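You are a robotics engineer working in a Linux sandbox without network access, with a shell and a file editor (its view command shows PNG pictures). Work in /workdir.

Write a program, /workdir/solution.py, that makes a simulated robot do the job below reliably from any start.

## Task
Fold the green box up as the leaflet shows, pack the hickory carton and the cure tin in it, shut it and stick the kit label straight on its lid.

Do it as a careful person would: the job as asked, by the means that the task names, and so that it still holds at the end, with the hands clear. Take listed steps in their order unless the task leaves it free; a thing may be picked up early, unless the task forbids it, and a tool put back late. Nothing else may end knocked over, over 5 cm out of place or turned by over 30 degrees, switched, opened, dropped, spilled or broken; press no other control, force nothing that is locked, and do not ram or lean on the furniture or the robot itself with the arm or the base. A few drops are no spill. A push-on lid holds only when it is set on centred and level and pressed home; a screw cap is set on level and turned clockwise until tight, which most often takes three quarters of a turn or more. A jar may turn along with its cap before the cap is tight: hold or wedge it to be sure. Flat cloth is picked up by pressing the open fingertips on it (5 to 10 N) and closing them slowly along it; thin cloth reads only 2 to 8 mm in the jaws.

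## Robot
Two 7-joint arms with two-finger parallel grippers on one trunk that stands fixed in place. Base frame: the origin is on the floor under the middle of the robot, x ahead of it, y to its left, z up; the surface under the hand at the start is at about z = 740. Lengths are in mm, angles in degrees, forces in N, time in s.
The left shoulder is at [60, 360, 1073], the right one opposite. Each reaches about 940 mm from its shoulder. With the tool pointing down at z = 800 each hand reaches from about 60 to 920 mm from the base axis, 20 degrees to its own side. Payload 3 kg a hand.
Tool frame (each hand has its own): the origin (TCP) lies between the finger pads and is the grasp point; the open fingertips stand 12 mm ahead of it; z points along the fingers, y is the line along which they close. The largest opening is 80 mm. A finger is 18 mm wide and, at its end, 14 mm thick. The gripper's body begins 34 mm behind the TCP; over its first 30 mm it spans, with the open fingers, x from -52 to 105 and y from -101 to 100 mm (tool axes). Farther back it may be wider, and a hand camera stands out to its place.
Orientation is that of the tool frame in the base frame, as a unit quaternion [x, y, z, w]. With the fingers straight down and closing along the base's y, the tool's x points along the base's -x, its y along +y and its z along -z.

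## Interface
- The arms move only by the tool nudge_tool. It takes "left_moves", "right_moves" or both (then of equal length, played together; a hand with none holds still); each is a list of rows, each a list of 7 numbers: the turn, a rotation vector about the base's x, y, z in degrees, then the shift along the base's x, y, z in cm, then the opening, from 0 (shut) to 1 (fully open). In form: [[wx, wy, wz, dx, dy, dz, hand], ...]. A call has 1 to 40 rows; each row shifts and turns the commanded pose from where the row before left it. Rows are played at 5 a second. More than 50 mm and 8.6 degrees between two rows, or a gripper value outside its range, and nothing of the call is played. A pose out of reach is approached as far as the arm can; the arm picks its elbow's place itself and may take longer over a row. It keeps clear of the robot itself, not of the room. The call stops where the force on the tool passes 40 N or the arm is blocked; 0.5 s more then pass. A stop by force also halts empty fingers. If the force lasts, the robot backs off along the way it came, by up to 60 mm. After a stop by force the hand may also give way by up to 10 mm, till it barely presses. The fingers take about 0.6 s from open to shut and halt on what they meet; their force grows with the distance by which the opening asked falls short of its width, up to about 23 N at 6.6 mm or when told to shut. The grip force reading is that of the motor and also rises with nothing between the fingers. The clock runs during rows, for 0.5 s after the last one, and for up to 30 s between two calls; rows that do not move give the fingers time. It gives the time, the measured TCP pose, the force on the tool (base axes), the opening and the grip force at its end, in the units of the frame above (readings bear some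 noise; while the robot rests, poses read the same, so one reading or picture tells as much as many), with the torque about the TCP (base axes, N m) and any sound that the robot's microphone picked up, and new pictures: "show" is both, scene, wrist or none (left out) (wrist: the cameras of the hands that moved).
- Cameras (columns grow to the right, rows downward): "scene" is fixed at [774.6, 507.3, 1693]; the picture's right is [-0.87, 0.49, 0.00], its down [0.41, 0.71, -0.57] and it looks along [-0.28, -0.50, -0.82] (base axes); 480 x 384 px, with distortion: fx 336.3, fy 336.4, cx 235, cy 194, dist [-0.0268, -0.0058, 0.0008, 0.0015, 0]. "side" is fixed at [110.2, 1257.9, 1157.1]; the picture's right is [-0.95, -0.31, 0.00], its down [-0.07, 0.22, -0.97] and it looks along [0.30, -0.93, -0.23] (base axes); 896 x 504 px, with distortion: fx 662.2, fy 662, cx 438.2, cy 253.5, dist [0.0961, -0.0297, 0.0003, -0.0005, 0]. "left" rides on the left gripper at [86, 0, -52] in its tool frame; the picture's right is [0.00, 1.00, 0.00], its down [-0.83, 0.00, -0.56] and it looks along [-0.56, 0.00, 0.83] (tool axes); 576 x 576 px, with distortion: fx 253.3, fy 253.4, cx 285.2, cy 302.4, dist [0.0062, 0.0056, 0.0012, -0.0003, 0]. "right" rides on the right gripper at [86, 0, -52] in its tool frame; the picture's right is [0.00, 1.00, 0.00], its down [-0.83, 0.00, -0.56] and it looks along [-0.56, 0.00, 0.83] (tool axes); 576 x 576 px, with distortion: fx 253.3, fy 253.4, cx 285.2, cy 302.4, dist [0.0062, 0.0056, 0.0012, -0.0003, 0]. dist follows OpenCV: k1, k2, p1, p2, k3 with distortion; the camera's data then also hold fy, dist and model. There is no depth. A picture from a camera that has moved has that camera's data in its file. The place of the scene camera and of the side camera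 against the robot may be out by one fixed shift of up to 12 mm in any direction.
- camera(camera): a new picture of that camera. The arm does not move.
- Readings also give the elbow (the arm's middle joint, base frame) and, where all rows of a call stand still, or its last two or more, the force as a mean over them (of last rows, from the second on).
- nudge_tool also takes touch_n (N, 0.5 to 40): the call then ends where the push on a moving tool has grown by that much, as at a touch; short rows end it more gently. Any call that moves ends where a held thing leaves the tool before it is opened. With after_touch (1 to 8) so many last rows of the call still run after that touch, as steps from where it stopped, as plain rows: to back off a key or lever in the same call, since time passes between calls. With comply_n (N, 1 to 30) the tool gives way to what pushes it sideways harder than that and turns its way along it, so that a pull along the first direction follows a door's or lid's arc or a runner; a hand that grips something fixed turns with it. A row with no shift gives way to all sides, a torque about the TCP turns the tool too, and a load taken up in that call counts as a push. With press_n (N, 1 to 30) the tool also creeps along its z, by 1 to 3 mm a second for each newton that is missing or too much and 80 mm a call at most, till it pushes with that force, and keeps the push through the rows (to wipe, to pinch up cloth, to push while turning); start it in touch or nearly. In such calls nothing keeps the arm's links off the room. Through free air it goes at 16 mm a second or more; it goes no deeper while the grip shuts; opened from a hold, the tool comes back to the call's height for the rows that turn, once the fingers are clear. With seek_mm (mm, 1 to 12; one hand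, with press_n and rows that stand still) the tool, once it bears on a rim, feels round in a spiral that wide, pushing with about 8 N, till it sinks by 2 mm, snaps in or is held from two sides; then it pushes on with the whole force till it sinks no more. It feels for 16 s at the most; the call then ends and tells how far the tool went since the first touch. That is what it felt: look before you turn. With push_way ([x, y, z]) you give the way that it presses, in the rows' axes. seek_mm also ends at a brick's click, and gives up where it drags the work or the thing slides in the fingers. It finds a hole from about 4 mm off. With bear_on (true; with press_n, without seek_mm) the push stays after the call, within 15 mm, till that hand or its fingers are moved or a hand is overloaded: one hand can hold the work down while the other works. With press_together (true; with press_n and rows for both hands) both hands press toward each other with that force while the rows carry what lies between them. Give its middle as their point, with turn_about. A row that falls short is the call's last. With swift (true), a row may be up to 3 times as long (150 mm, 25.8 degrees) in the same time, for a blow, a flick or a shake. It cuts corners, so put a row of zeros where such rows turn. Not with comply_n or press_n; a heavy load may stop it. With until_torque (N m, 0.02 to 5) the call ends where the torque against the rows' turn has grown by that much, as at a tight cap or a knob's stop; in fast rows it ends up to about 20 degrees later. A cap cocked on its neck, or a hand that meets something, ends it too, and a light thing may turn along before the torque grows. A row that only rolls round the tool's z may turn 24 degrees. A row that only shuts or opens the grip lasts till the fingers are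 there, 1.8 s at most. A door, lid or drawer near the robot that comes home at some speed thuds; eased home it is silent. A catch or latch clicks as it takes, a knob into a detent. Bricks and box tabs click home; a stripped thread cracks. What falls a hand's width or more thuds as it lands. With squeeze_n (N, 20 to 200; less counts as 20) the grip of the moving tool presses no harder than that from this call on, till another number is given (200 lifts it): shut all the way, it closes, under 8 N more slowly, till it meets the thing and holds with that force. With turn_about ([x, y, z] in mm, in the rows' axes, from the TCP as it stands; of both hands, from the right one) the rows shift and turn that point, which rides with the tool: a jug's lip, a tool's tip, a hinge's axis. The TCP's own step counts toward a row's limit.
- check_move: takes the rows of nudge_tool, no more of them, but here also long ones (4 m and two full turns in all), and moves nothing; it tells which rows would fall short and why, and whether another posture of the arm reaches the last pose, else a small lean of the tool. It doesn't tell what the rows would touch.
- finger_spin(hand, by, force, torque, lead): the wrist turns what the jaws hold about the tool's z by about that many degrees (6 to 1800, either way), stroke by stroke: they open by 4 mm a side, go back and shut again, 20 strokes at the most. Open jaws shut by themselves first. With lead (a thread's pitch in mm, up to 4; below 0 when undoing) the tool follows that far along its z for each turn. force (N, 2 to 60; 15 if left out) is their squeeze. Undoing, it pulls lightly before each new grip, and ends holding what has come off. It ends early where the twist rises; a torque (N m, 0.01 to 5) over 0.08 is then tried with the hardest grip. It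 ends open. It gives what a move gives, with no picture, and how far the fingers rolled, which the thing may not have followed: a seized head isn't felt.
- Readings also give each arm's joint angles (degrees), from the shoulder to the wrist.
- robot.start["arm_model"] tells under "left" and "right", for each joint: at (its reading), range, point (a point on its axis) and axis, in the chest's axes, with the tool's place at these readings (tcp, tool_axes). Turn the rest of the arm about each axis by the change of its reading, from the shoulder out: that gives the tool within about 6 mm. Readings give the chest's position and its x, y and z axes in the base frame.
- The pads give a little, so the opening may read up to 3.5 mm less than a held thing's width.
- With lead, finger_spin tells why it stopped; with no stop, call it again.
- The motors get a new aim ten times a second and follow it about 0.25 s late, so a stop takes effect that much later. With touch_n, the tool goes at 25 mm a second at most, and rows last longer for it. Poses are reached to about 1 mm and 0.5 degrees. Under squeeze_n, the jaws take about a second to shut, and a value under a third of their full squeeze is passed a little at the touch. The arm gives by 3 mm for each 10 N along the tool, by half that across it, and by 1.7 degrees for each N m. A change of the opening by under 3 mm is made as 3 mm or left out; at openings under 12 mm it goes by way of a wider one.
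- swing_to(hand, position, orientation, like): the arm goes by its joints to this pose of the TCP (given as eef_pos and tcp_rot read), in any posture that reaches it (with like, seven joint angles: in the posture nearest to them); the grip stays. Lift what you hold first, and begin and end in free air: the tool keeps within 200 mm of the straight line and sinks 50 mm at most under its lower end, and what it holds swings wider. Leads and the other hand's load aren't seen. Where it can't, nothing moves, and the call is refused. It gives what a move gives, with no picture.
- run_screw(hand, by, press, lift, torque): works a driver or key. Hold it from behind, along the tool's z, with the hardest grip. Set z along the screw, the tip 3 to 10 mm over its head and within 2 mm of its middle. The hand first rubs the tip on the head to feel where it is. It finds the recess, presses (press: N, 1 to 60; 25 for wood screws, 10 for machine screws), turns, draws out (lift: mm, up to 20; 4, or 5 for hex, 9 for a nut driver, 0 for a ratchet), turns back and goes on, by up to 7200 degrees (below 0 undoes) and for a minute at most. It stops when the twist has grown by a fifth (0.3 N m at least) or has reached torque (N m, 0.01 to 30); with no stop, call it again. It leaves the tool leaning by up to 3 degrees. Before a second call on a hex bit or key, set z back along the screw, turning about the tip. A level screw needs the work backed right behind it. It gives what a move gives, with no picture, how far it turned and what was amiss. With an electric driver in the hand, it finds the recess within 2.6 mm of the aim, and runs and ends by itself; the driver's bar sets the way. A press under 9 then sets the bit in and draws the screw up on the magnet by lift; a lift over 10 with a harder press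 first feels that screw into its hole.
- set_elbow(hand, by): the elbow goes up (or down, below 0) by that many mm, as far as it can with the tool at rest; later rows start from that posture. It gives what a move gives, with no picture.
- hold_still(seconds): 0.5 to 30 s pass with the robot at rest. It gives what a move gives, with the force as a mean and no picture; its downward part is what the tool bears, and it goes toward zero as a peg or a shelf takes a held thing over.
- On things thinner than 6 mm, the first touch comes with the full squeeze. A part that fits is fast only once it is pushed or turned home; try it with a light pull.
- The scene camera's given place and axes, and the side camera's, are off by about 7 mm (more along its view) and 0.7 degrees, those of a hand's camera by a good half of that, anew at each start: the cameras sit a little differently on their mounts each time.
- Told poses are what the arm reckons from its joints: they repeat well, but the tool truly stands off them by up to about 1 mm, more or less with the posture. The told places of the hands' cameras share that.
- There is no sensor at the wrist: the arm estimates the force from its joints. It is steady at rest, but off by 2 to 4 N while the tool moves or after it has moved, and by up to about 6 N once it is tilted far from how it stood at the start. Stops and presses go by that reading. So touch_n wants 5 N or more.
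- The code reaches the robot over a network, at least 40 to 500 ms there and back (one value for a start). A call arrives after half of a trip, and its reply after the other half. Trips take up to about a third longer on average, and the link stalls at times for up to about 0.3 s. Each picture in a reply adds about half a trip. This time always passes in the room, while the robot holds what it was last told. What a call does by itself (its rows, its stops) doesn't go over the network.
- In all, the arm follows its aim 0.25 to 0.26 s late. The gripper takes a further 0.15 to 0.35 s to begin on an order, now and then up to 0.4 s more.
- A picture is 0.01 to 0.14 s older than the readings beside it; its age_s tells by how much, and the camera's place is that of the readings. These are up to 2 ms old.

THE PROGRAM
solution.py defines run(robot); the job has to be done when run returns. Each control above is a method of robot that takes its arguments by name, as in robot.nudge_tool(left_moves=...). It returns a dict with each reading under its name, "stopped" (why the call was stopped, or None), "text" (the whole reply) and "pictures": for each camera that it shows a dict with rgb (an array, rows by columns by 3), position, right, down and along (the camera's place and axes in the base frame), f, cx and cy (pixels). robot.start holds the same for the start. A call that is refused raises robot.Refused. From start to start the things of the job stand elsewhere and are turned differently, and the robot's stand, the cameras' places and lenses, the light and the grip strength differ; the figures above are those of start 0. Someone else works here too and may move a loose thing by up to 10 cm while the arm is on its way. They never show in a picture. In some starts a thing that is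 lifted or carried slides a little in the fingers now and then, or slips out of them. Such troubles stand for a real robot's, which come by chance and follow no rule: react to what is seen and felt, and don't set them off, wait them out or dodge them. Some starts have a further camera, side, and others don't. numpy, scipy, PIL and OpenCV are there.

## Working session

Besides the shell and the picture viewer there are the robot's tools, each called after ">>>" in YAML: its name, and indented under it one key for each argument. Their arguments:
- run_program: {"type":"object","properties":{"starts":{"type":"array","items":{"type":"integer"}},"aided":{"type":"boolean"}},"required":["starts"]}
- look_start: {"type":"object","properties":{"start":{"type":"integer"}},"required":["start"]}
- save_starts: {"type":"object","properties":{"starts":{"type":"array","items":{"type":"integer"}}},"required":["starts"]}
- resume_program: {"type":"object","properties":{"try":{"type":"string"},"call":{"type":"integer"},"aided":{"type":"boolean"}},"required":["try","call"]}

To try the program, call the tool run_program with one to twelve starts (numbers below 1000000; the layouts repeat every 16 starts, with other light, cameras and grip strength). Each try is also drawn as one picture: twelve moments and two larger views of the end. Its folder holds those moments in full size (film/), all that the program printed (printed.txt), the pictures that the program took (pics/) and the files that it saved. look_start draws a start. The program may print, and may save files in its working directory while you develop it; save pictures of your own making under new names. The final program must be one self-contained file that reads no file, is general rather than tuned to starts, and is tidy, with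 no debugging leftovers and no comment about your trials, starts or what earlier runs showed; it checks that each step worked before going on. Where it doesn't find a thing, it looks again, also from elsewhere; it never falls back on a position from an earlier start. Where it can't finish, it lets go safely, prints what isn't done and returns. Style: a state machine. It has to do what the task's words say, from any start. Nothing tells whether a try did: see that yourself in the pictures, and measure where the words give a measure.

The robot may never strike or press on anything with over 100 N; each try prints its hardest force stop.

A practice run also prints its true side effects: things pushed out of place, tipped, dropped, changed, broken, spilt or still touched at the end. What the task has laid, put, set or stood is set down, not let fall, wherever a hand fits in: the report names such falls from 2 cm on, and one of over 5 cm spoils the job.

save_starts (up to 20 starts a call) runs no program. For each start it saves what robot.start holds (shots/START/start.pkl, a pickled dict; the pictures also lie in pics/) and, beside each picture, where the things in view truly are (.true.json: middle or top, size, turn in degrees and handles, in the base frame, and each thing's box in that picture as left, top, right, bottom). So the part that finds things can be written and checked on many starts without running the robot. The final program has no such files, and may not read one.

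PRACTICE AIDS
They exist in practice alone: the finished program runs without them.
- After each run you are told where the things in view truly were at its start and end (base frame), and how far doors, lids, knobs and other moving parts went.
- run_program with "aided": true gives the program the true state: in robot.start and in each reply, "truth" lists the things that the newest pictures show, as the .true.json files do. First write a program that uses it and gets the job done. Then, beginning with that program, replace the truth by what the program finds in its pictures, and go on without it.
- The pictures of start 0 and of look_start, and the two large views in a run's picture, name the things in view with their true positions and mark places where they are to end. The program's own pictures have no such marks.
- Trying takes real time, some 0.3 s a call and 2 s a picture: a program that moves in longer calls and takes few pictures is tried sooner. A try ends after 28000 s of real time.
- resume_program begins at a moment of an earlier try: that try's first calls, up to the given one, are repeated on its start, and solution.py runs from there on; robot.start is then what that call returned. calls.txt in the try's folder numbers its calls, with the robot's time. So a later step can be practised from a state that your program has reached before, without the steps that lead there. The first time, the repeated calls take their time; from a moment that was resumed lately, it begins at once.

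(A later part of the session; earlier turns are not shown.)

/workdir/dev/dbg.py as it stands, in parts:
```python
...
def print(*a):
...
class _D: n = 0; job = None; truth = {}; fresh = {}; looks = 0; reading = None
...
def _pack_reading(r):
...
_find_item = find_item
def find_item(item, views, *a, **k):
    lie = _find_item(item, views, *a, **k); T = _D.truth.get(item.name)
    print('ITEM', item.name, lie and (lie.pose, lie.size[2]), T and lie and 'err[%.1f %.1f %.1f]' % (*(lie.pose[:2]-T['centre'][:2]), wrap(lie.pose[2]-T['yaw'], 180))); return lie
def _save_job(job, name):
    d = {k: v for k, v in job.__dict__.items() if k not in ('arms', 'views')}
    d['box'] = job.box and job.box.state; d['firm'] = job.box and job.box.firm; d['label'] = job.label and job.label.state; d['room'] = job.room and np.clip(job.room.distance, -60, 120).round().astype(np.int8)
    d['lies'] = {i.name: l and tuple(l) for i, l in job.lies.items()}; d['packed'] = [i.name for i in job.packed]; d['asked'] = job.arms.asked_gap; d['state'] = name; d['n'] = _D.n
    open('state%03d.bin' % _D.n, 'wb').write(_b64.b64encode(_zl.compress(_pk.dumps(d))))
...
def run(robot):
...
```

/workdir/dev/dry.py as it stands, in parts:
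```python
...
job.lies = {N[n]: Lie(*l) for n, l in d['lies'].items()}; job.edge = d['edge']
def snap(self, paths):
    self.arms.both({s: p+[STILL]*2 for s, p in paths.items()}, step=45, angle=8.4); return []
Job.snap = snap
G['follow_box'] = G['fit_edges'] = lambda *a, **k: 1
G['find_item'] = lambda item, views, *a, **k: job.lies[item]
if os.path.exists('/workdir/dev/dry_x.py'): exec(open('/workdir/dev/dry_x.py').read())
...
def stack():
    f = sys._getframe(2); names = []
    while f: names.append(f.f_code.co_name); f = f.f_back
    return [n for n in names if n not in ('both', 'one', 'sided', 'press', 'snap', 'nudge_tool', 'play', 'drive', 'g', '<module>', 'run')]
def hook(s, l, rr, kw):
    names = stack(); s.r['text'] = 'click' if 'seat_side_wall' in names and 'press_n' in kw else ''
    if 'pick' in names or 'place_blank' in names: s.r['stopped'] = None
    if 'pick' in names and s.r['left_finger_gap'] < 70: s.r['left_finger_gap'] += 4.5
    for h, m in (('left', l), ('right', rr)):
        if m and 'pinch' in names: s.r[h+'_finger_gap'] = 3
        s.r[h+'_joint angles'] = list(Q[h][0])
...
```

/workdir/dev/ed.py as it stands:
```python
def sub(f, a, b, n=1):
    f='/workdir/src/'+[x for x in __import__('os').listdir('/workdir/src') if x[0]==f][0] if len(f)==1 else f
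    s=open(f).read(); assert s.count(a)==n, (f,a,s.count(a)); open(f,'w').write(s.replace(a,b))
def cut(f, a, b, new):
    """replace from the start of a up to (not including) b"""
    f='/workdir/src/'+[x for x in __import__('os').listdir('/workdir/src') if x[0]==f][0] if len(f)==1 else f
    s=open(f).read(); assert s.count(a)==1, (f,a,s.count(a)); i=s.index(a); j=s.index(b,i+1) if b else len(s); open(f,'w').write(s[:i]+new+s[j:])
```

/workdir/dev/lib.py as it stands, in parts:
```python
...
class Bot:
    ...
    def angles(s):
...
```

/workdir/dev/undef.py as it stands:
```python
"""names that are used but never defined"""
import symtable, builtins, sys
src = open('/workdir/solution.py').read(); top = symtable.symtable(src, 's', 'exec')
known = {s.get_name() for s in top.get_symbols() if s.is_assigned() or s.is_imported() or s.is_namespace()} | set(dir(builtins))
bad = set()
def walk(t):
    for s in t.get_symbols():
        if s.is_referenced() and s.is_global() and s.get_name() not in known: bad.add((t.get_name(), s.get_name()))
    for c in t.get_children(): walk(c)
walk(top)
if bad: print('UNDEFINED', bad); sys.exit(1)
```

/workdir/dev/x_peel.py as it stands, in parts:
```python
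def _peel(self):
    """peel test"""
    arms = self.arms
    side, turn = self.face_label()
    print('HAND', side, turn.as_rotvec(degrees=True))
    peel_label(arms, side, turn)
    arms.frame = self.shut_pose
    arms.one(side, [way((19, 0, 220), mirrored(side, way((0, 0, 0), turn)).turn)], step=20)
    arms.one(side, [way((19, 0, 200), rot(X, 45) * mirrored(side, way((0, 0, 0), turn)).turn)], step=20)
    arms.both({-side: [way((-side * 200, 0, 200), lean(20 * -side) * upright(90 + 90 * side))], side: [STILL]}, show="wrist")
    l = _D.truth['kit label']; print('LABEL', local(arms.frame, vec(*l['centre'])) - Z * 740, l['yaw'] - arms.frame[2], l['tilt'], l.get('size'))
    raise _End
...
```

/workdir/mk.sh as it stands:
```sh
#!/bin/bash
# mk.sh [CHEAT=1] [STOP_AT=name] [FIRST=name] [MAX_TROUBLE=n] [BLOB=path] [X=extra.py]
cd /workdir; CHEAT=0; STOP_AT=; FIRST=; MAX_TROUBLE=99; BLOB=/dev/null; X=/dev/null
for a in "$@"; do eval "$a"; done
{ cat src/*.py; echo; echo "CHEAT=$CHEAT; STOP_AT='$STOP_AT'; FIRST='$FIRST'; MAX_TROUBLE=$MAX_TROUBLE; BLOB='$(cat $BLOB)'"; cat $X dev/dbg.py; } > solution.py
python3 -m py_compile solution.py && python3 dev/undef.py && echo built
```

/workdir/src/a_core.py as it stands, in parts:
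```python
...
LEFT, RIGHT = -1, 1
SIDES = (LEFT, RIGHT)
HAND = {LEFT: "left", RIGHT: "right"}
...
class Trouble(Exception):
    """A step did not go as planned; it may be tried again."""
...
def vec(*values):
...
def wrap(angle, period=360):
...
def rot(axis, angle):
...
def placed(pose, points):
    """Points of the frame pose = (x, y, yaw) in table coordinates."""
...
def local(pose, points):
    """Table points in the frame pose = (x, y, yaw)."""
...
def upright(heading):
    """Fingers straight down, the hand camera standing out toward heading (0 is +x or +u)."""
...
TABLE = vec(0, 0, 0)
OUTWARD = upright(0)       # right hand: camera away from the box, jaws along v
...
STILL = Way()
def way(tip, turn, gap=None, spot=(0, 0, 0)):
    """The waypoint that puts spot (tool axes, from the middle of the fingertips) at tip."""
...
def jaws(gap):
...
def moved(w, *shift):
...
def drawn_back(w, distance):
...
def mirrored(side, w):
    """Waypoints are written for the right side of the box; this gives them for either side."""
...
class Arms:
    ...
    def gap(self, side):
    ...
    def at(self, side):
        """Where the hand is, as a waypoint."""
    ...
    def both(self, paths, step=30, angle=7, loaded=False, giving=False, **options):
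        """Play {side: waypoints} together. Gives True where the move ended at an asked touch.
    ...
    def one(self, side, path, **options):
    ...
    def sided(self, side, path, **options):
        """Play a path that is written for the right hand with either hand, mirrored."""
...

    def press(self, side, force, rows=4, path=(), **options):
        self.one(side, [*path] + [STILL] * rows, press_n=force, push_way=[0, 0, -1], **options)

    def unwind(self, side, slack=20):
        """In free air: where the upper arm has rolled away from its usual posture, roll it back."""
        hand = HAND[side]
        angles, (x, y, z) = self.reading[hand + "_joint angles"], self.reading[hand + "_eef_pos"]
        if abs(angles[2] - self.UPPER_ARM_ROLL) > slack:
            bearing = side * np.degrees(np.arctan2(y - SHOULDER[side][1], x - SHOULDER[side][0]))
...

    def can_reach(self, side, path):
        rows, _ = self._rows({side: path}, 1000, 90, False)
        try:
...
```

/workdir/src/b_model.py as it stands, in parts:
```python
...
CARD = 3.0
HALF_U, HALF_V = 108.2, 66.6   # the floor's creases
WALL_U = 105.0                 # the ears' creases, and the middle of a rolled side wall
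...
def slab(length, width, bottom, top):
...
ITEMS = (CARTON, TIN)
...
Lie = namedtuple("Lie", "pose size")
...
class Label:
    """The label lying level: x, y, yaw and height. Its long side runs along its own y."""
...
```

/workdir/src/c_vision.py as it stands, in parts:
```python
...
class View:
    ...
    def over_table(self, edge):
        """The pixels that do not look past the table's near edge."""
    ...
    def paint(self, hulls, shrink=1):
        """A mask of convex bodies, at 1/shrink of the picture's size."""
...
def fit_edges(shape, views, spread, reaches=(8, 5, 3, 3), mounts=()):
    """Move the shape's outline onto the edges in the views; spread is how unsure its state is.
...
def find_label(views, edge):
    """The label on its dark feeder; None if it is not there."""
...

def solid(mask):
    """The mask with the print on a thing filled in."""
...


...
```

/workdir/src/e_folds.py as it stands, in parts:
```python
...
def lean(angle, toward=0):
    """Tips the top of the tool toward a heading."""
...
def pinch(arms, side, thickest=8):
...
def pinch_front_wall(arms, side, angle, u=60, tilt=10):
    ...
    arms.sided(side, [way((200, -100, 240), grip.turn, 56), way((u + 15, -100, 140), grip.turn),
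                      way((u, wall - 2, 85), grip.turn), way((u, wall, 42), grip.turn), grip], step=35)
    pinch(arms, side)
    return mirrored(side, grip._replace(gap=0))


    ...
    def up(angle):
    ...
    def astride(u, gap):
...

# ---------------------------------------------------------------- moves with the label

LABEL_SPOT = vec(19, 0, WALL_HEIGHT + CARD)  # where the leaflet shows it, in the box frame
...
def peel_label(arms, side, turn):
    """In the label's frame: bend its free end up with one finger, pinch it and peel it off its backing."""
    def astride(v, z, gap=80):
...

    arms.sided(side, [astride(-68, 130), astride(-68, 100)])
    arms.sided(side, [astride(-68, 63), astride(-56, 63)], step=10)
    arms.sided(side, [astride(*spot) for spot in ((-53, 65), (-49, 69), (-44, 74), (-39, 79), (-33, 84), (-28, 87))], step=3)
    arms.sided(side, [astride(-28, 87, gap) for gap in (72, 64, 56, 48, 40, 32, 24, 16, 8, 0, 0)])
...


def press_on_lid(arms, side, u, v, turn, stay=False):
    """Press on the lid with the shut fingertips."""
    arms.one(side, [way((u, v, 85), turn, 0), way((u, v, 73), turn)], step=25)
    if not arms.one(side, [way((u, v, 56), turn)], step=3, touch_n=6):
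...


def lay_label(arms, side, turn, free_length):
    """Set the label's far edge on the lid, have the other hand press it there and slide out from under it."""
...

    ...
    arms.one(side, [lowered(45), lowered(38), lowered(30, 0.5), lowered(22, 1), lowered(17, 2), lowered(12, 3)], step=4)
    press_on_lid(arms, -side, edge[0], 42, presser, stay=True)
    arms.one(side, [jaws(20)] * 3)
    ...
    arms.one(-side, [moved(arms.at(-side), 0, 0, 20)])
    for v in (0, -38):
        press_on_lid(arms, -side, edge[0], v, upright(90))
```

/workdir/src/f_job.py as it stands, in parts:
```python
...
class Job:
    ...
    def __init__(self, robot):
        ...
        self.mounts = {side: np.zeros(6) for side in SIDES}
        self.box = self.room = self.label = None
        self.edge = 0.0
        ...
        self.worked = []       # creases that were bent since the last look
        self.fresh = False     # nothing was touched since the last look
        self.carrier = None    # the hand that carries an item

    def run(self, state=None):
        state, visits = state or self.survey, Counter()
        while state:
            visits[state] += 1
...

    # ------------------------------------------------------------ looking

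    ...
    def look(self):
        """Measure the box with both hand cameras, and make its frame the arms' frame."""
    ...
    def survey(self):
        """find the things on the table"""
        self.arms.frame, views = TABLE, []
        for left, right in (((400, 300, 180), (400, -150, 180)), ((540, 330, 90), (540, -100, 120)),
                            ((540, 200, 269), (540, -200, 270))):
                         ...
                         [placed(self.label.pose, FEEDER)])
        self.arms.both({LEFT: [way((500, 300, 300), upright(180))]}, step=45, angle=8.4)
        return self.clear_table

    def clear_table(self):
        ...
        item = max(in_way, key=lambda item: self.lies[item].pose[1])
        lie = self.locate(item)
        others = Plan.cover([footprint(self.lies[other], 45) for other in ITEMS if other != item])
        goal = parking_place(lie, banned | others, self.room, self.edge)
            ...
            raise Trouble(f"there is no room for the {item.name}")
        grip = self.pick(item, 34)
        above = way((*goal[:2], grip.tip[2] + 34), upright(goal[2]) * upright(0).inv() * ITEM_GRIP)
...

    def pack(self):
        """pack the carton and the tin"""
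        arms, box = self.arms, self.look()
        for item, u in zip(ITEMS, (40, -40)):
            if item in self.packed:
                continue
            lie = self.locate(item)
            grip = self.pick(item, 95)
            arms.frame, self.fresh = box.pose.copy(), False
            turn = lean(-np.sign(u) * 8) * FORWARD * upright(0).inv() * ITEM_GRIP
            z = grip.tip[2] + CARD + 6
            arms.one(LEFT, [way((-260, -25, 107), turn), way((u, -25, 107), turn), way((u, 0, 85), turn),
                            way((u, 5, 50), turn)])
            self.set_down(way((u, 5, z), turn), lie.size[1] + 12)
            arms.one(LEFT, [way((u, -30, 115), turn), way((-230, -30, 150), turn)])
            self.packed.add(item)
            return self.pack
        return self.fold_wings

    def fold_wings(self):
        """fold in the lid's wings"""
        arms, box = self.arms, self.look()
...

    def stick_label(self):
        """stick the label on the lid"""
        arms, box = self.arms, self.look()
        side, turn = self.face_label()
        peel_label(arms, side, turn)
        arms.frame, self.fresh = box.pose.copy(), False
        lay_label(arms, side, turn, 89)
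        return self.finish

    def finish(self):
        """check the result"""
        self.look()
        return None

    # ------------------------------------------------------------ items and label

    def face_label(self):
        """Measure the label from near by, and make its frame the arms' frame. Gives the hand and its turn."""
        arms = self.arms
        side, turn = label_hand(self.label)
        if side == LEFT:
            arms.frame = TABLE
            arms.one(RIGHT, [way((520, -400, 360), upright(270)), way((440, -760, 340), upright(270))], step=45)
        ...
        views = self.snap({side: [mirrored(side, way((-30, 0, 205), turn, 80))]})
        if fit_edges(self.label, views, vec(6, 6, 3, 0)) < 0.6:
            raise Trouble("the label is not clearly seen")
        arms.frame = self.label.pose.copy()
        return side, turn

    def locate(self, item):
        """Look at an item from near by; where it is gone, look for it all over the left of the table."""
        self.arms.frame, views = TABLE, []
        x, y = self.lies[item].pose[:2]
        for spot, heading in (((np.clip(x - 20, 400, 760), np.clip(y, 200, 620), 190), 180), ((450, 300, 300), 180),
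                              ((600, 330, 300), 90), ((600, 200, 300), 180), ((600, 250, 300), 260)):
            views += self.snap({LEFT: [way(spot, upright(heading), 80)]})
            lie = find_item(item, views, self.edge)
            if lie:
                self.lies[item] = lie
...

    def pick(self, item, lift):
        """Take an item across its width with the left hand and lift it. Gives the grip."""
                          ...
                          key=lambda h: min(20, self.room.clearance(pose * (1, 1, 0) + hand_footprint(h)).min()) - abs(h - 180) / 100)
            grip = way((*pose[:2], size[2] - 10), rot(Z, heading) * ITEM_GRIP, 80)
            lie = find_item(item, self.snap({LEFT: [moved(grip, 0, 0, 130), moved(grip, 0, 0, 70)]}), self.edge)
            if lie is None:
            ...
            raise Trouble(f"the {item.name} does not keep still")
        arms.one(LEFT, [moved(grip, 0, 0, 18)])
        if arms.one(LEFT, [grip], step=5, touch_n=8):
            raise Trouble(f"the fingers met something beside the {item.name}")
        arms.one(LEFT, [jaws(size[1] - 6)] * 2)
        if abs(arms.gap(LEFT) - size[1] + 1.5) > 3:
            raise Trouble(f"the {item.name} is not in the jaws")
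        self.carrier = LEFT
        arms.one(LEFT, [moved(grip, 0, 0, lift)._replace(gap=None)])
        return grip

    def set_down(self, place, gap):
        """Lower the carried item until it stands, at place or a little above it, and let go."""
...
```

View /workdir/runs/109_start11/film.png

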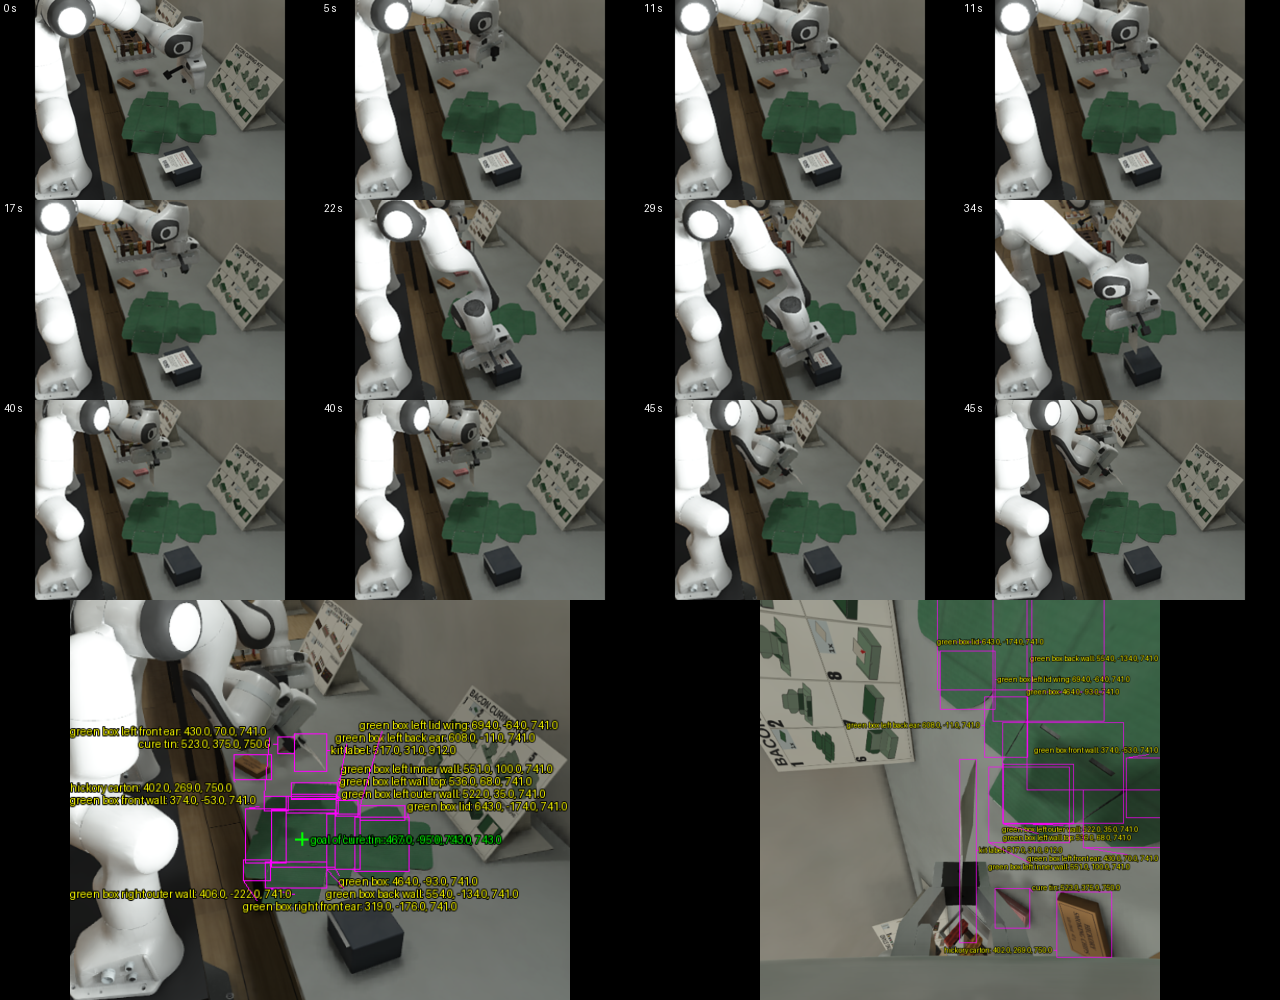

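```bash
cd /workdir && cat > tmp/ed1.py <<'E'
exec(open('/workdir/dev/ed.py').read())
# ---- arms
sub('a','''    def press(self, side''','''    def ease_in(self, side, path):
        """Go slowly where nothing should be in the way."""
        if self.one(side, path, step=5, touch_n=10):
            raise Trouble(f"the {HAND[side]} hand has met something")

    def press(self, side''')
sub('a','''        """In free air: where the upper arm has rolled away from its usual posture, roll it back."""''',
'''        """In free air: where the upper arm or the wrist has left its usual posture, bring it back."""''')
sub('a','''        if abs(angles[2] - self.UPPER_ARM_ROLL) > slack:''','''        if abs(angles[2] - self.UPPER_ARM_ROLL) > slack or abs(angles[4]) > 100 or angles[5] < 0:''')
cut('a','''
    def can_reach(self''',None,'')
# ---- moves
sub('e','''                      way((u, wall - 2, 85), grip.turn), way((u, wall, 42), grip.turn), grip], step=35)
    pinch(arms, side)''','''                      way((u, wall - 2, 82), grip.turn)], step=35)
    arms.ease_in(side, [mirrored(side, way((u, wall, 42), grip.turn))])
    arms.sided(side, [grip])
    pinch(arms, side)''')
sub('e','''    arms.sided(side, [astride(-68, 130), astride(-68, 100)])
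    arms.sided(side, [astride(-68, 63), astride(-56, 63)], step=10)
''','''    arms.sided(side, [astride(-68, 130), astride(-68, 90)])
    arms.ease_in(side, [mirrored(side, astride(v, 63)) for v in (-68, -56)])
''')
sub('e','''def press_on_lid(arms, side, u, v, turn, stay=False):
    """Press on the lid with the shut fingertips."""
    arms.one(side, [way((u, v, 85), turn, 0), way((u, v, 73), turn)], step=25)''','''def press_on_lid(arms, side, v, turn, gap, stay=False):
    """Press the label on the lid with the fingertips."""
    u = LABEL_SPOT[0]
    arms.one(side, [way((u, v, 85), turn, gap), STILL, way((u, v, 73), turn)], step=25)''')
sub('e','press_on_lid(arms, -side, edge[0], 42, presser, stay=True)','press_on_lid(arms, -side, 42, presser, 0, stay=True)')
sub('e','''    for v in (0, -38):
        press_on_lid(arms, -side, edge[0], v, upright(90))
''','''    for v, gap in ((45, 40), (22, 20), (0, 40), (-22, 20), (-45, 40)):
        press_on_lid(arms, -side, v, upright(90), gap)
''')
# ---- vision
sub('c','''def solid(mask):''','''def lies_in_box(item, views, pose):
    """Whether the item shows in the open box at this pose, and nowhere on or beside its walls."""
    inside = near = 0
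    for view in views:
        coloured = ndimage.binary_opening(item.colour(view) & view.over_table(pose[0] - 80) & ~view.hidden)
        inside += (coloured * view.paint([placed(pose, slab(2 * WALL_U, 2 * HALF_V, 0, 56))])).sum()
        near += (coloured * view.paint([placed(pose, slab(2 * WALL_U + 30, 2 * HALF_V + 30, 0, 100))])).sum()
    return inside > max(400, 0.9 * near)


def solid(mask):''')
# ---- job
cut('f','''        self.box = self.room''','''    def run(self''','''        self.visits = Counter()
        self.box = self.room = self.label = None
        self.edge = 0.0        # the x of the table's near edge
        self.lies = {}
        self.packed = set()
        self.views = []        # the pictures of the last look
        self.worked = []       # creases that were bent since the last look
        self.fresh = False     # nothing was touched since the last look
        self.taken_from = None  # the grip at which the carried item was picked up

''')
cut('f','''        state, visits = state or''','''    # ------------------------------------------------------------ looking''','''        state = state or self.survey
        while state:
            self.visits[state] += 1
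            if self.visits[state] > self.VISITS:
                print(f"Not done: could not {state.__doc__}, so the steps after it were left out too.")
                break
            try:
                state = state()
            except Trouble as trouble:
                print(f"{state.__name__}: {trouble}")
                self.let_go()
        self.let_go()

    def let_go(self):
        """Put back what is carried, open both hands and take them up."""
        arms = self.arms
        arms.frame, self.fresh = TABLE, False
        for side in sorted(SIDES, key=lambda side: -arms.at(side).tip[2]):
            try:
                if side == LEFT and self.taken_from and arms.gap(LEFT) > arms.asked_gap[LEFT] + 1.5:
                    rise = max(0, 115 - arms.at(LEFT).tip[2])
                    arms.one(LEFT, [moved(arms.at(LEFT), 0, 0, rise), moved(self.taken_from, 0, 0, 100)], step=20)
                    self.set_down(self.taken_from, 80)
                if arms.at(side).tip[2] < 290:
                    clear = drawn_back(arms.at(side), 50)
                    above = moved(clear, 0, 0, max(0, 290 - clear.tip[2]))
                    arms.one(side, [jaws(arms.gap(side) + 24)] * 3 + [clear, above], step=20)
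                arms.unwind(side)
            except Trouble as trouble:
                print(f"letting go: {trouble}")
        self.taken_from = None

''')
sub('f','''        self.arms.frame, views = TABLE, []
        for left, right in''','''        again = self.visits[self.survey] - 1
        self.arms.frame, views = vec(35 * (again % 3), 45 * wrap(again, 3), 0), []
        for left, right in''')
sub('f','''        self.arms.both({LEFT: [way((500, 300, 300), upright(180))]}, step=45, angle=8.4)
''','''        self.arms.one(LEFT, [way((500, 300, 300), upright(180))], step=45, angle=8.4)
''')
cut('f','''        grip = self.pick(item, 34)''','''        self.locate(item)
        return self.clear_table''','''        height = self.pick(item, 17, 34)
        place = way((*goal[:2], height), rot(Z, goal[2]) * ITEM_GRIP)
        self.arms.one(LEFT, [moved(place, 0, 0, 34)])
        self.lies[item] = Lie(goal, lie.size)
        self.set_down(place, 80)
''')
cut('f','''    def pack(self):''','''    def fold_wings''','''    def pack(self):
        """pack the carton and the tin"""
        arms, box = self.arms, self.look()
        self.packed |= {item for item in ITEMS if lies_in_box(item, self.views, box.pose)}
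        for item, u in zip(ITEMS, (40, -40)):
            if item not in self.packed:
                self.fresh = False
                self.locate(item)
                height = self.pick(item, 10, 95)
                arms.frame = box.pose.copy()
                turn = lean(-np.sign(u) * 8) * rot(Z, -90) * ITEM_GRIP
                views = self.snap({LEFT: [way((-260, -25, height + 96), turn), way((u, -25, height + 96), turn)]}, 30)
                held = find_item(item, views, self.edge, 96)
                v = -25 - local(box.pose, held.pose * (1, 1, 0))[1] if held else 0
                arms.ease_in(LEFT, [way((u, v, height + 74), turn), way((u, v + 5, height + 39), turn)])
                self.set_down(way((u, v + 5, height + CARD + 6), turn), self.lies[item].size[1] + 12)
                arms.one(LEFT, [way((u, -30, 115), turn), way((-230, -30, 150), turn)])
                return self.pack
        return self.fold_wings

''')
sub('f','''    def snap(self, paths):
        self.arms.both({side: path + [STILL] * 2 for side, path in paths.items()}, step=45, angle=8.4, show="wrist")''',
'''    def snap(self, paths, step=45):
        """Play {side: waypoints}, come to rest and give the views of these hands."""
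        self.arms.both({side: path + [STILL] * 2 for side, path in paths.items()}, step, 8.4, show="wrist")''')
cut('f','''    def stick_label(self):''','''    # ------------------------------------------------------------ items''','''    def stick_label(self):
        """stick the label on the lid"""
        arms, box = self.arms, self.look()
        if self.label_on_lid():
            return None
        self.fresh = False
        side, turn = self.face_label()
        peel_label(arms, side, turn)
        if fit_edges(Label(self.label.pose, self.label.state[3]), self.snap({side: []}), vec(3, 3, 2, 0)) > 0.6:
            raise Trouble("the label is still on its feeder")
        arms.frame = box.pose.copy()
        lay_label(arms, side, turn, 89)
        return self.finish

    def finish(self):
        """check the result"""
        if self.look().lid_slope < 168:
            print("Not done: the lid has come open again.")
        elif not self.label_on_lid():
            print("Not done: the label does not lie straight in its place on the lid.")

''')
sub('f','''        if self.label_on_lid():
            return None
        self.fresh = False
        side, turn''','''        self.fresh = False
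        side, turn''')
sub('f','''        if fit_edges(self.label, views, vec(6, 6, 3, 0)) < 0.6:
            raise Trouble("the label is not clearly seen")
        arms.frame = self.label.pose.copy()
        return side, turn
''','''        if fit_edges(self.label, views, vec(6, 6, 3, 0)) < 0.6:
            arms.frame = TABLE
            for x, y in ((560, -200), (460, -80)):
                views += self.snap({side: [way((x, y, 300), upright(180 + 90 * side))]})
            self.label = find_label(views, self.edge) or self.label
            raise Trouble("the label is not where it was")
        arms.frame = self.label.pose.copy()
        return side, turn

    def label_on_lid(self):
        pose = self.box.pose
        label = Label(vec(*placed(pose, LABEL_SPOT)[:2], pose[2]), LABEL_SPOT[2])
        return fit_edges(label, self.views, vec(6, 6, 4, 0)) > 0.6 and abs(label.pose[2] - pose[2]) < 5
''')
cut('f','''    def pick(self, item, lift):''','''        arms = self.arms
        for _ in range(3):
            pose, size''','''    def pick(self, item, depth, lift):
        """Take an item across its width with the left hand and lift it. Gives the fingertips' height on it."""
''')
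sub('f','size[2] - 10), rot(Z, heading)','size[2] - depth), rot(Z, heading)')
sub('f','[moved(grip, 0, 0, 130), moved(grip, 0, 0, 70)]','[moved(grip, 0, 0, depth + z) for z in (120, 60)]')
cut('f','''        arms.one(LEFT, [moved(grip, 0, 0, 18)])''','''        arms.one(LEFT, [jaws(size[1] - 6)]''','''        arms.one(LEFT, [moved(grip, 0, 0, depth + 8)])
        arms.ease_in(LEFT, [grip])
''')
sub('f','''        self.carrier = LEFT
        arms.one(LEFT, [moved(grip, 0, 0, lift)._replace(gap=None)])
        return grip
''','''        self.taken_from = grip._replace(gap=None)
        arms.one(LEFT, [moved(self.taken_from, 0, 0, lift)])
        return grip.tip[2]
''')
sub('f','''        self.carrier = None


ITEM_GRIP = lean(-8) * upright(0)
''','''        self.taken_from = None
''')
sub('e','''# ---------------------------------------------------------------- moves with the label
''','''# ---------------------------------------------------------------- moves with the other things

ITEM_GRIP = lean(-8) * OUTWARD''')
s=open('/workdir/dev/dbg.py').read()
s=s.replace("not in ('arms', 'views')","not in ('arms', 'views', 'visits', 'taken_from')").replace("'both', 'one', 'sided', 'press',","'both', 'one', 'sided', 'press', 'ease_in',")
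s=s.replace("""    lie = _find_item(item, views, *a, **k); T = _D.truth.get(item.name)
""","""    lie = _find_item(item, views, *a, **k); T = _D.truth.get(item.name)
    if len(a) > 1 or not lie: _pk.dump(dict(reading=_pack_reading(_D.reading), mounts=_D.job.mounts, args=a, item=item.name), open('item%03d.pkl' % _D.n, 'wb'))
""")
open('/workdir/dev/dbg.py','w').write(s)
s=open('/workdir/dev/dry.py').read()
s=s.replace("def snap(self, paths):","def snap(self, paths, step=45):").replace("G['follow_box'] = G['fit_edges'] = lambda *a, **k: 1","G['follow_box'] = lambda *a, **k: 1; G['fit_edges'] = lambda *a, **k: sys._getframe(1).f_code.co_name != 'stick_label'; PK = []; G['lies_in_box'] = lambda item, *a: job.visits[job.pack] > 1+ITEMS.index(item)")
s=s.replace("lambda item, views, *a, **k: job.lies[item]","lambda item, views, *a, **k: job.lies[item] if len(a) < 2 else None").replace("if 'pick' in names or 'place_blank' in names","if 'ease_in' in names or 'place_blank' in names")
open('/workdir/dev/dry.py','w').write(s)
E
python3 tmp/ed1.py; python3 dev/dry.py 13 hands v | tail -32; ./mk.sh MAX_TROUBLE=4
```

```text
fold_ears 108 224 [500 205 -90] 
raise_sides 109 228 [500 205 -90] 
raise_sides 124 256 [500 120 -90] 
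raise_sides 140 288 [500 205 -90] 
roll_right 141 292 [500 205 -90] 
roll_right 159 330 [500 205 -90] 
roll_left 160 334 [500 205 -90] 
roll_left 180 370 [500 120 -90] 
pack 181 374 [500 120 -90] 
pack 193 396 [500 120 -90] 
pack 206 421 [500 120 -90] 
fold_wings 207 425 [500 120 -90] 
fold_wings 219 450 [500 120 -90] 
fold_wings 228 466 [500 205 -90] 
fold_wings 241 493 [500 205 -90] 
fold_tuck 242 495 [500 205 -90] 
fold_tuck 258 527 [500 50 -90] 
shut 259 529 [500 50 -90] 
shut 276 564 [500 50 -90] 
stick_label 277 567 [500 50 -90] 
finish 317 640 [500 50 -90] 
layout 13 calls 318 rows 2427 swings 12 time 644
  fold_front_wall                hands   9 arm 115 margin 36 r j6 err 1 
  fold_back_ear                  hands  32 arm 102 margin 27 l j4 err 1 
  fold_front_ear                 hands  12 arm  89 margin 7 l j4 err 1 
  raise_side_flap                hands  20 arm  79 margin 16 l j4 err 1 
  curl_side_flap                 hands  50 arm  98 margin 21 l j4 err 1 
  seat_side_wall                 hands   2 arm  68 margin 23 l j4 err 1 
  leave_side_wall                hands  22 arm  85 margin 19 l j4 err 1 
  shut_lid                       hands  27 arm  77 margin 27 l j4 err 1 
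  lay_label                      hands  34 arm  75 margin 29 r j4 err 1 
  press_on_lid<lay_label         hands  21 arm  75 margin 40 l j4 err 1 
built
```

>>> run_program:
  starts: [128,130,133,140]
  aided: true

```text
start 128: the program ran to its end; ended at 359 s after 174 calls; force stops 1, the hardest at 40 N; side effects: ck box is still touched; picture: runs/110_start128/film.png
truly, at the start (base frame, mm): green box middle [406.0, 74.0, 741.0], turned -97.0 degrees; hickory carton middle [616.0, 306.0, 750.0], turned -112.0 degrees; green box inside top [410.0, 73.0, 743.0], turned -97.0 degrees; cure tin middle [514.0, 433.0, 750.0], turned -70.0 degrees; kit label middle [393.0, -382.0, 815.0], turned -61.0 degrees; green box right lid wing middle [587.0, -72.0, 741.0], turned to 0.0 degrees (shut 90.0, open 0.0); green box left inner wall middle [434.0, 284.0, 741.0], turned to 0.0 degrees (shut 90.0, open 0.0); green box right back ear middle [486.0, -72.0, 741.0], turned to 0.0 degrees (shut 90.0, open 0.0); green box left wall top middle [429.0, 249.0, 741.0], turned to 0.0 degrees (shut 90.0, open 0.0); green box left outer wall middle [424.0, 214.0, 741.0], turned to 0.0 degrees (shut 90.0, open 0.0); green box lid middle [601.0, 49.0, 741.0], turned to -0.0 degrees (shut 90.0, open 0.0); green box left back ear middle [521.0, 195.0, 741.0], turned to 0.0 degrees (shut 90.0, open 0.0); green box left front ear middle [327.0, 220.0, 741.0], turned to -0.0 degrees (shut 90.0, open 0.0); green box right outer wall middle [388.0, -66.0, 741.0], turned to 0.0 degrees (shut 90.0, open 0.0); green box right wall top middle [383.0, -101.0, 741.0], turned to 0.0 degrees (shut 90.0, open 0.0); green box back wall middle [505.0, 61.0, 741.0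], turned to -0.0 degrees (shut 90.0, open 0.0)
truly, at the end (base frame, mm): green box middle [456.0, 115.0, 741.0], turned -91.0 degrees; hickory carton middle [744.0, 444.0, 750.0], turned -135.0 degrees; green box inside top [460.0, 115.0, 743.0], turned -91.0 degrees; cure tin middle [656.0, 528.0, 750.0], turned -45.0 degrees; kit label middle [393.0, -382.0, 815.0], turned -61.0 degrees; green box front wall middle [357.0, 117.0, 742.0], turned to 0.0 degrees (shut 90.0, open 0.0); green box back wall middle [555.0, 113.0, 741.0], turned to 0.0 degrees (shut 90.0, open 0.0); green box left outer wall middle [459.0, 256.0, 742.0], turned to 0.0 degrees (shut 90.0, open 0.0); green box left back ear middle [556.0, 248.0, 742.0], turned to 0.0 degrees (shut 90.0, open 0.0); green box right front ear middle [355.0, -18.0, 742.0], turned to 0.2 degrees (shut 90.0, open 0.0); green box left front ear middle [361.0, 252.0, 742.0], turned to 0.0 degrees (shut 90.0, open 0.0); green box left wall top middle [459.0, 292.0, 742.0], turned to -0.0 degrees (shut 90.0, open 0.0); green box lid middle [652.0, 111.0, 741.0], turned to -0.0 degrees (shut 90.0, open 0.0); green box right outer wall middle [453.0, -26.0, 741.0], turned to -0.0 degrees (shut 90.0, open 0.0); green box left inner wall middle [460.0, 327.0, 742.0], turned to 0.0 degrees (shut 90.0, open 0.0); green box left lid wing middle [656.0, 232.0, 742.0], turned to 0.0 degrees (shut 90.0, open 0.0)
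truly, parts that move: green box right lid wing turns from 90 (shut) to 0 (open) degrees: 0 at the start, 0 to 0 on the way, 0 at the end; green box left inner wall turns from 90 (shut) to 0 (open) degrees: 0 at the start, 0 to 0 on the way, 0 at the end; green box right back ear turns from 90 (shut) to 0 (open) degrees: 0 at the start, 0 to 0 on the way, 0 at the end; green box left wall top turns from 90 (shut) to 0 (open) degrees: 0 at the start, 0 to 0 on the way, -0 at the end; green box left outer wall turns from 90 (shut) to 0 (open) degrees: 0 at the start, 0 to 0 on the way, 0 at the end; green box lid turns from 90 (shut) to 0 (open) degrees: -0 at the start, -0 to -0 on the way, -0 at the end; green box left back ear turns from 90 (shut) to 0 (open) degrees: 0 at the start, 0 to 0 on the way, 0 at the end; green box left front ear turns from 90 (shut) to 0 (open) degrees: -0 at the start, -0 to -0 on the way, 0 at the end

start 130: the program ran to its end; ended at 265 s after 113 calls; force stops 1, the hardest at 40 N; side effects: ck box front is still touched; picture: runs/110_start130/film.png
truly, at the start (base frame, mm): green box middle [398.0, 124.0, 741.0], turned -126.0 degrees; hickory carton middle [592.0, 423.0, 750.0], turned 120.0 degrees; green box inside top [401.0, 121.0, 743.0], turned -126.0 degrees; cure tin middle [334.0, 430.0, 750.0], turned -97.0 degrees; kit label middle [327.0, -272.0, 815.0], turned -113.0 degrees; crisp herb rasher middle [416.0, 760.0, 815.0], turned 0.0 degrees; green box back wall middle [478.0, 65.0, 741.0], turned to -0.0 degrees (shut 90.0, open 0.0); crisp maple rasher middle [478.0, 760.0, 815.0], turned 0.0 degrees; green box left front ear middle [399.0, 290.0, 741.0], turned to -0.0 degrees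 (shut 90.0, open 0.0); green box lid middle [556.0, 7.0, 741.0], turned to -0.0 degrees (shut 90.0, open 0.0); crisp pepper rasher middle [354.0, 760.0, 815.0], turned 0.0 degrees; green box left inner wall middle [524.0, 294.0, 741.0], turned to 0.0 degrees (shut 90.0, open 0.0); crisp chilli rasher middle [540.0, 760.0, 815.0], turned 0.0 degrees; green box right back ear middle [396.0, -43.0, 741.0], turned to 0.0 degrees (shut 90.0, open 0.0); green box right lid wing middle [485.0, -91.0, 741.0], turned to 0.0 degrees (shut 90.0, open 0.0); baking rack middle [447.0, 760.0, 798.0], turned 0.0 degrees
truly, at the end (base frame, mm): green box middle [454.0, 130.0, 751.0], turned -80.0 degrees; hickory carton middle [668.0, 444.0, 750.0], turned 90.0 degrees; green box inside top [459.0, 130.0, 752.0], turned -80.0 degrees; cure tin middle [393.0, 524.0, 750.0], turned -179.0 degrees; kit label middle [327.0, -272.0, 815.0], turned -113.0 degrees; green box front wall middle [391.0, 118.0, 792.0], turned to 84.5 degrees (shut 90.0, open 0.0); green box right front ear middle [398.0, -13.0, 792.0], turned to -32.9 degrees (shut 90.0, open 0.0); green box right outer wall middle [479.0, -9.0, 751.0], turned to 0.1 degrees (shut 90.0, open 0.0); green box right wall top middle [486.0, -45.0, 751.0], turned to 0.1 degrees (shut 90.0, open 0.0); green box left front ear middle [352.0, 243.0, 792.0], turned to -33.4 degrees (shut 90.0, open 0.0); green box right inner wall middle [492.0, -79.0, 751.0], turned to 0.2 degrees (shut 90.0, open 0.0); green box back wall middle [550.0, 147.0, 750.0], turned to 23.3 degrees (shut 90.0, open 0.0); green box left outer wall middle [430.0, 268.0, 751.0], turned to 0.2 degrees (shut 90.0, open 0.0); green box right back ear middle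 [573.0, 14.0, 750.0], turned to 0.2 degrees (shut 90.0, open 0.0); green box left wall top middle [423.0, 304.0, 751.0], turned to 0.4 degrees (shut 90.0, open 0.0); green box left back ear middle [525.0, 279.0, 750.0], turned to 1.0 degrees (shut 90.0, open 0.0)
truly, parts that move: green box back wall turns from 90 (shut) to 0 (open) degrees: -0 at the start, -0.2 to 69.7 on the way, 23.3 at the end; green box left front ear turns from 90 (shut) to 0 (open) degrees: -0 at the start, -70.2 to 0.5 on the way, -33.4 at the end; green box lid turns from 90 (shut) to 0 (open) degrees: -0 at the start, -0.3 to 4.5 on the way, 0.9 at the end; green box left inner wall turns from 90 (shut) to 0 (open) degrees: 0 at the start, 0 to 0.3 on the way, 0.3 at the end; green box right back ear turns from 90 (shut) to 0 (open) degrees: 0 at the start, 0 to 0.2 on the way, 0.2 at the end; green box right lid wing turns from 90 (shut) to 0 (open) degrees: 0 at the start, 0 to 0.3 on the way, 0.3 at the end; green box left outer wall turns from 90 (shut) to 0 (open) degrees: 0 at the start, -0.1 to 0.6 on the way, 0.2 at the end; green box left wall top turns from 90 (shut) to 0 (open) degrees: 0 at the start, 0 to 0.5 on the way, 0.4 at the end

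start 133: the program ran to its end; ended at 676 s after 282 calls; force stops 1, the hardest at 40 N; side effects: none; picture: runs/110_start133/film.png
truly, at the start (base frame, mm): green box middle [469.0, 20.0, 741.0], turned -125.0 degrees; hickory carton middle [438.0, 367.0, 750.0], turned -105.0 degrees; green box inside top [472.0, 18.0, 743.0], turned -125.0 degrees; cure tin middle [692.0, 287.0, 750.0], turned -97.0 degrees; kit label middle [367.0, -332.0, 815.0], turned -78.0 degrees; green box left front ear middle [466.0, 187.0, 741.0], turned to -0.0 degrees (shut 90.0, open 0.0); green box left inner wall middle [591.0, 194.0, 741.0], turned to 0.0 degrees (shut 90.0, open 0.0); green box left wall top middle [570.0, 165.0, 741.0], turned to 0.0 degrees (shut 90.0, open 0.0); green box left outer wall middle [550.0, 136.0, 741.0], turned to 0.0 degrees (shut 90.0, open 0.0); green box right lid wing middle [562.0, -193.0, 741.0], turned to 0.0 degrees (shut 90.0, open 0.0); green box tuck flap middle [707.0, -146.0, 741.0], turned to -0.0 degrees (shut 90.0, open 0.0); green box lid middle [630.0, -92.0, 741.0], turned to -0.0 degrees (shut 90.0, open 0.0); green box left back ear middle [626.0, 75.0, 741.0], turned to 0.0 degrees (shut 90.0, open 0.0); green box front wall middle [388.0, 77.0, 741.0], turned to 0.0 degrees (shut 90.0, open 0.0); green box right back ear middle [472.0, -146.0, 741.0], turned to 0.0 degrees (shut 90.0, open 0.0); label feeder middle [393.0, -326.0, 777.0], turned -78.0 degrees
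truly, at the end (base frame, mm): green box middle [504.0, 126.0, 741.0], turned -91.0 degrees; hickory carton middle [396.0, 516.0, 750.0], turned -135.0 degrees; green box inside top [508.0, 126.0, 743.0], turned -91.0 degrees; cure tin middle [697.0, 432.0, 750.0], turned 90.0 degrees; kit label middle [367.0, -332.0, 815.0], turned -78.0 degrees; green box left lid wing middle [585.0, 246.0, 872.0], turned to 0.4 degrees (shut 90.0, open 0.0); green box left inner wall middle [507.0, 296.0, 806.0], turned to 60.4 degrees (shut 90.0, open 0.0); green box tuck flap middle [597.0, 124.0, 964.0], turned to -1.1 degrees (shut 90.0, open 0.0); green box right lid wing middle [582.0, 3.0, 872.0], turned to 0.0 degrees (shut 90.0, open 0.0); green box left wall top middle [507.0, 295.0, 772.0], turned to 7.8 degrees (shut 90.0, open 0.0); green box right wall top middle [503.0, 21.0, 807.0], turned to 80.0 degrees (shut 90.0, open 0.0); green box left front ear middle [470.0, 233.0, 772.0], turned to 86.2 degrees (shut 90.0, open 0.0); green box left back ear middle [544.0, 236.0, 774.0], turned to 78.8 degrees (shut 90.0, open 0.0); green box left outer wall middle [506.0, 263.0, 756.0], turned to 26.0 degrees (shut 90.0, open 0.0); green box lid middle [583.0, 125.0, 871.0], turned to -5.3 degrees (shut 90.0, open 0.0); green box right front ear middle [467.0, 21.0, 772.0], turned to 89.6 degrees (shut 90.0, open 0.0)
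truly, parts that move: green box left front ear turns from 90 (shut) to 0 (open) degrees: -0 at the start, -54.2 to 157.2 on the way, 86.2 at the end; green box left inner wall turns from 90 (shut) to 0 (open) degrees: 0 at the start, -2.5 to 120 on the way, 60.4 at the end; green box left wall top turns from 90 (shut) to 0 (open) degrees: 0 at the start, -2.8 to 21.6 on the way, 7.8 at the end; green box left outer wall turns from 90 (shut) to 0 (open) degrees: 0 at the start, 0 to 90.4 on the way, 26 at the end; green box right lid wing turns from 90 (shut) to 0 (open) degrees: 0 at the start, 0 to 0 on the way, 0 at the end; green box tuck flap turns from 90 (shut) to 0 (open) degrees: -0 at the start, -1.4 to 9.5 on the way, -1.1 at the end; green box lid turns from 90 (shut) to 0 (open) degrees: -0 at the start, -10.6 to 26.6 on the way, -5.3 at the end; green box left back ear turns from 90 (shut) to 0 (open) degrees: 0 at the start, -1.3 to 143.7 on the way, 78.8 at the end

start 140: the program ran to its end; ended at 722 s after 300 calls; force stops 0; side effects: none; picture: runs/110_start140/film.png
truly, at the start (base frame, mm): green box middle [722.0, 80.0, 742.0], turned 70.0 degrees; hickory carton middle [671.0, 468.0, 750.0], turned 157.0 degrees; green box inside top [719.0, 82.0, 743.0], turned 70.0 degrees; cure tin middle [503.0, 339.0, 750.0], turned 119.0 degrees; kit label middle [699.0, -276.0, 815.0], turned -54.0 degrees; green box left inner wall middle [650.0, -119.0, 742.0], turned to -0.0 degrees (shut 90.0, open 0.0); green box left wall top middle [662.0, -86.0, 742.0], turned to -0.0 degrees (shut 90.0, open 0.0); green box left back ear middle [584.0, -13.0, 742.0], turned to -0.0 degrees (shut 90.0, open 0.0); green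 box left outer wall middle [674.0, -52.0, 742.0], turned to 0.0 degrees (shut 90.0, open 0.0); label feeder middle [720.0, -261.0, 777.0], turned -54.0 degrees; green box tuck flap middle [450.0, 179.0, 742.0], turned to 0.0 degrees (shut 90.0, open 0.0); green box left lid wing middle [495.0, 34.0, 742.0], turned to -0.0 degrees (shut 90.0, open 0.0); green box right lid wing middle [578.0, 262.0, 742.0], turned to -0.0 degrees (shut 90.0, open 0.0); green box lid middle [538.0, 147.0, 742.0], turned to -0.0 degrees (shut 90.0, open 0.0); green box left front ear middle [768.0, -80.0, 742.0], turned to -0.0 degrees (shut 90.0, open 0.0); green box right back ear middle [677.0, 240.0, 742.0], turned to -0.0 degrees (shut 90.0, open 0.0)
truly, at the end (base frame, mm): green box middle [528.0, 117.0, 741.0], turned -94.0 degrees; hickory carton middle [547.0, 524.0, 750.0], turned 180.0 degrees; green box inside top [532.0, 117.0, 743.0], turned -94.0 degrees; cure tin middle [772.0, 452.0, 750.0], turned 180.0 degrees; kit label middle [699.0, -276.0, 815.0], turned -54.0 degrees; green box left lid wing middle [615.0, 233.0, 872.0], turned to 0.3 degrees (shut 90.0, open 0.0); green box left inner wall middle [540.0, 311.0, 783.0], turned to 3.8 degrees (shut 90.0, open 0.0); green box right lid wing middle [599.0, -9.0, 872.0], turned to 0.3 degrees (shut 90.0, open 0.0); green box tuck flap middle [622.0, 111.0, 963.0], turned to -0.7 degrees (shut 90.0, open 0.0); green box right wall top middle [521.0, 12.0, 807.0], turned to 88.6 degrees (shut 90.0, open 0.0); green box left front ear middle [499.0, 228.0, 772.0], turned to 82.0 degrees (shut 90.0, open 0.0); green box left wall top middle [539.0, 291.0, 753.0], turned to 45.2 degrees (shut 90.0, open 0.0); green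 box left back ear middle [574.0, 228.0, 774.0], turned to 71.6 degrees (shut 90.0, open 0.0); green box right front ear middle [486.0, 14.0, 772.0], turned to 89.6 degrees (shut 90.0, open 0.0); green box lid middle [607.0, 112.0, 871.0], turned to -7.0 degrees (shut 90.0, open 0.0); green box right outer wall middle [521.0, 8.0, 774.0], turned to 89.6 degrees (shut 90.0, open 0.0)
truly, parts that move: green box left inner wall turns from 90 (shut) to 0 (open) degrees: -0 at the start, -2.3 to 15.9 on the way, 3.8 at the end; green box left wall top turns from 90 (shut) to 0 (open) degrees: -0 at the start, -2.7 to 88.2 on the way, 45.2 at the end; green box left back ear turns from 90 (shut) to 0 (open) degrees: -0 at the start, -1.2 to 142.8 on the way, 71.6 at the end; green box left outer wall turns from 90 (shut) to 0 (open) degrees: 0 at the start, -3.9 to 89.2 on the way, 7.9 at the end; green box tuck flap turns from 90 (shut) to 0 (open) degrees: 0 at the start, -1 to 10.3 on the way, -0.7 at the end; green box left lid wing turns from 90 (shut) to 0 (open) degrees: -0 at the start, -0 to 0.4 on the way, 0.3 at the end; green box right lid wing turns from 90 (shut) to 0 (open) degrees: -0 at the start, -0 to 0.4 on the way, 0.3 at the end; green box lid turns from 90 (shut) to 0 (open) degrees: -0 at the start, -10.5 to 26.2 on the way, -7 at the end
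```

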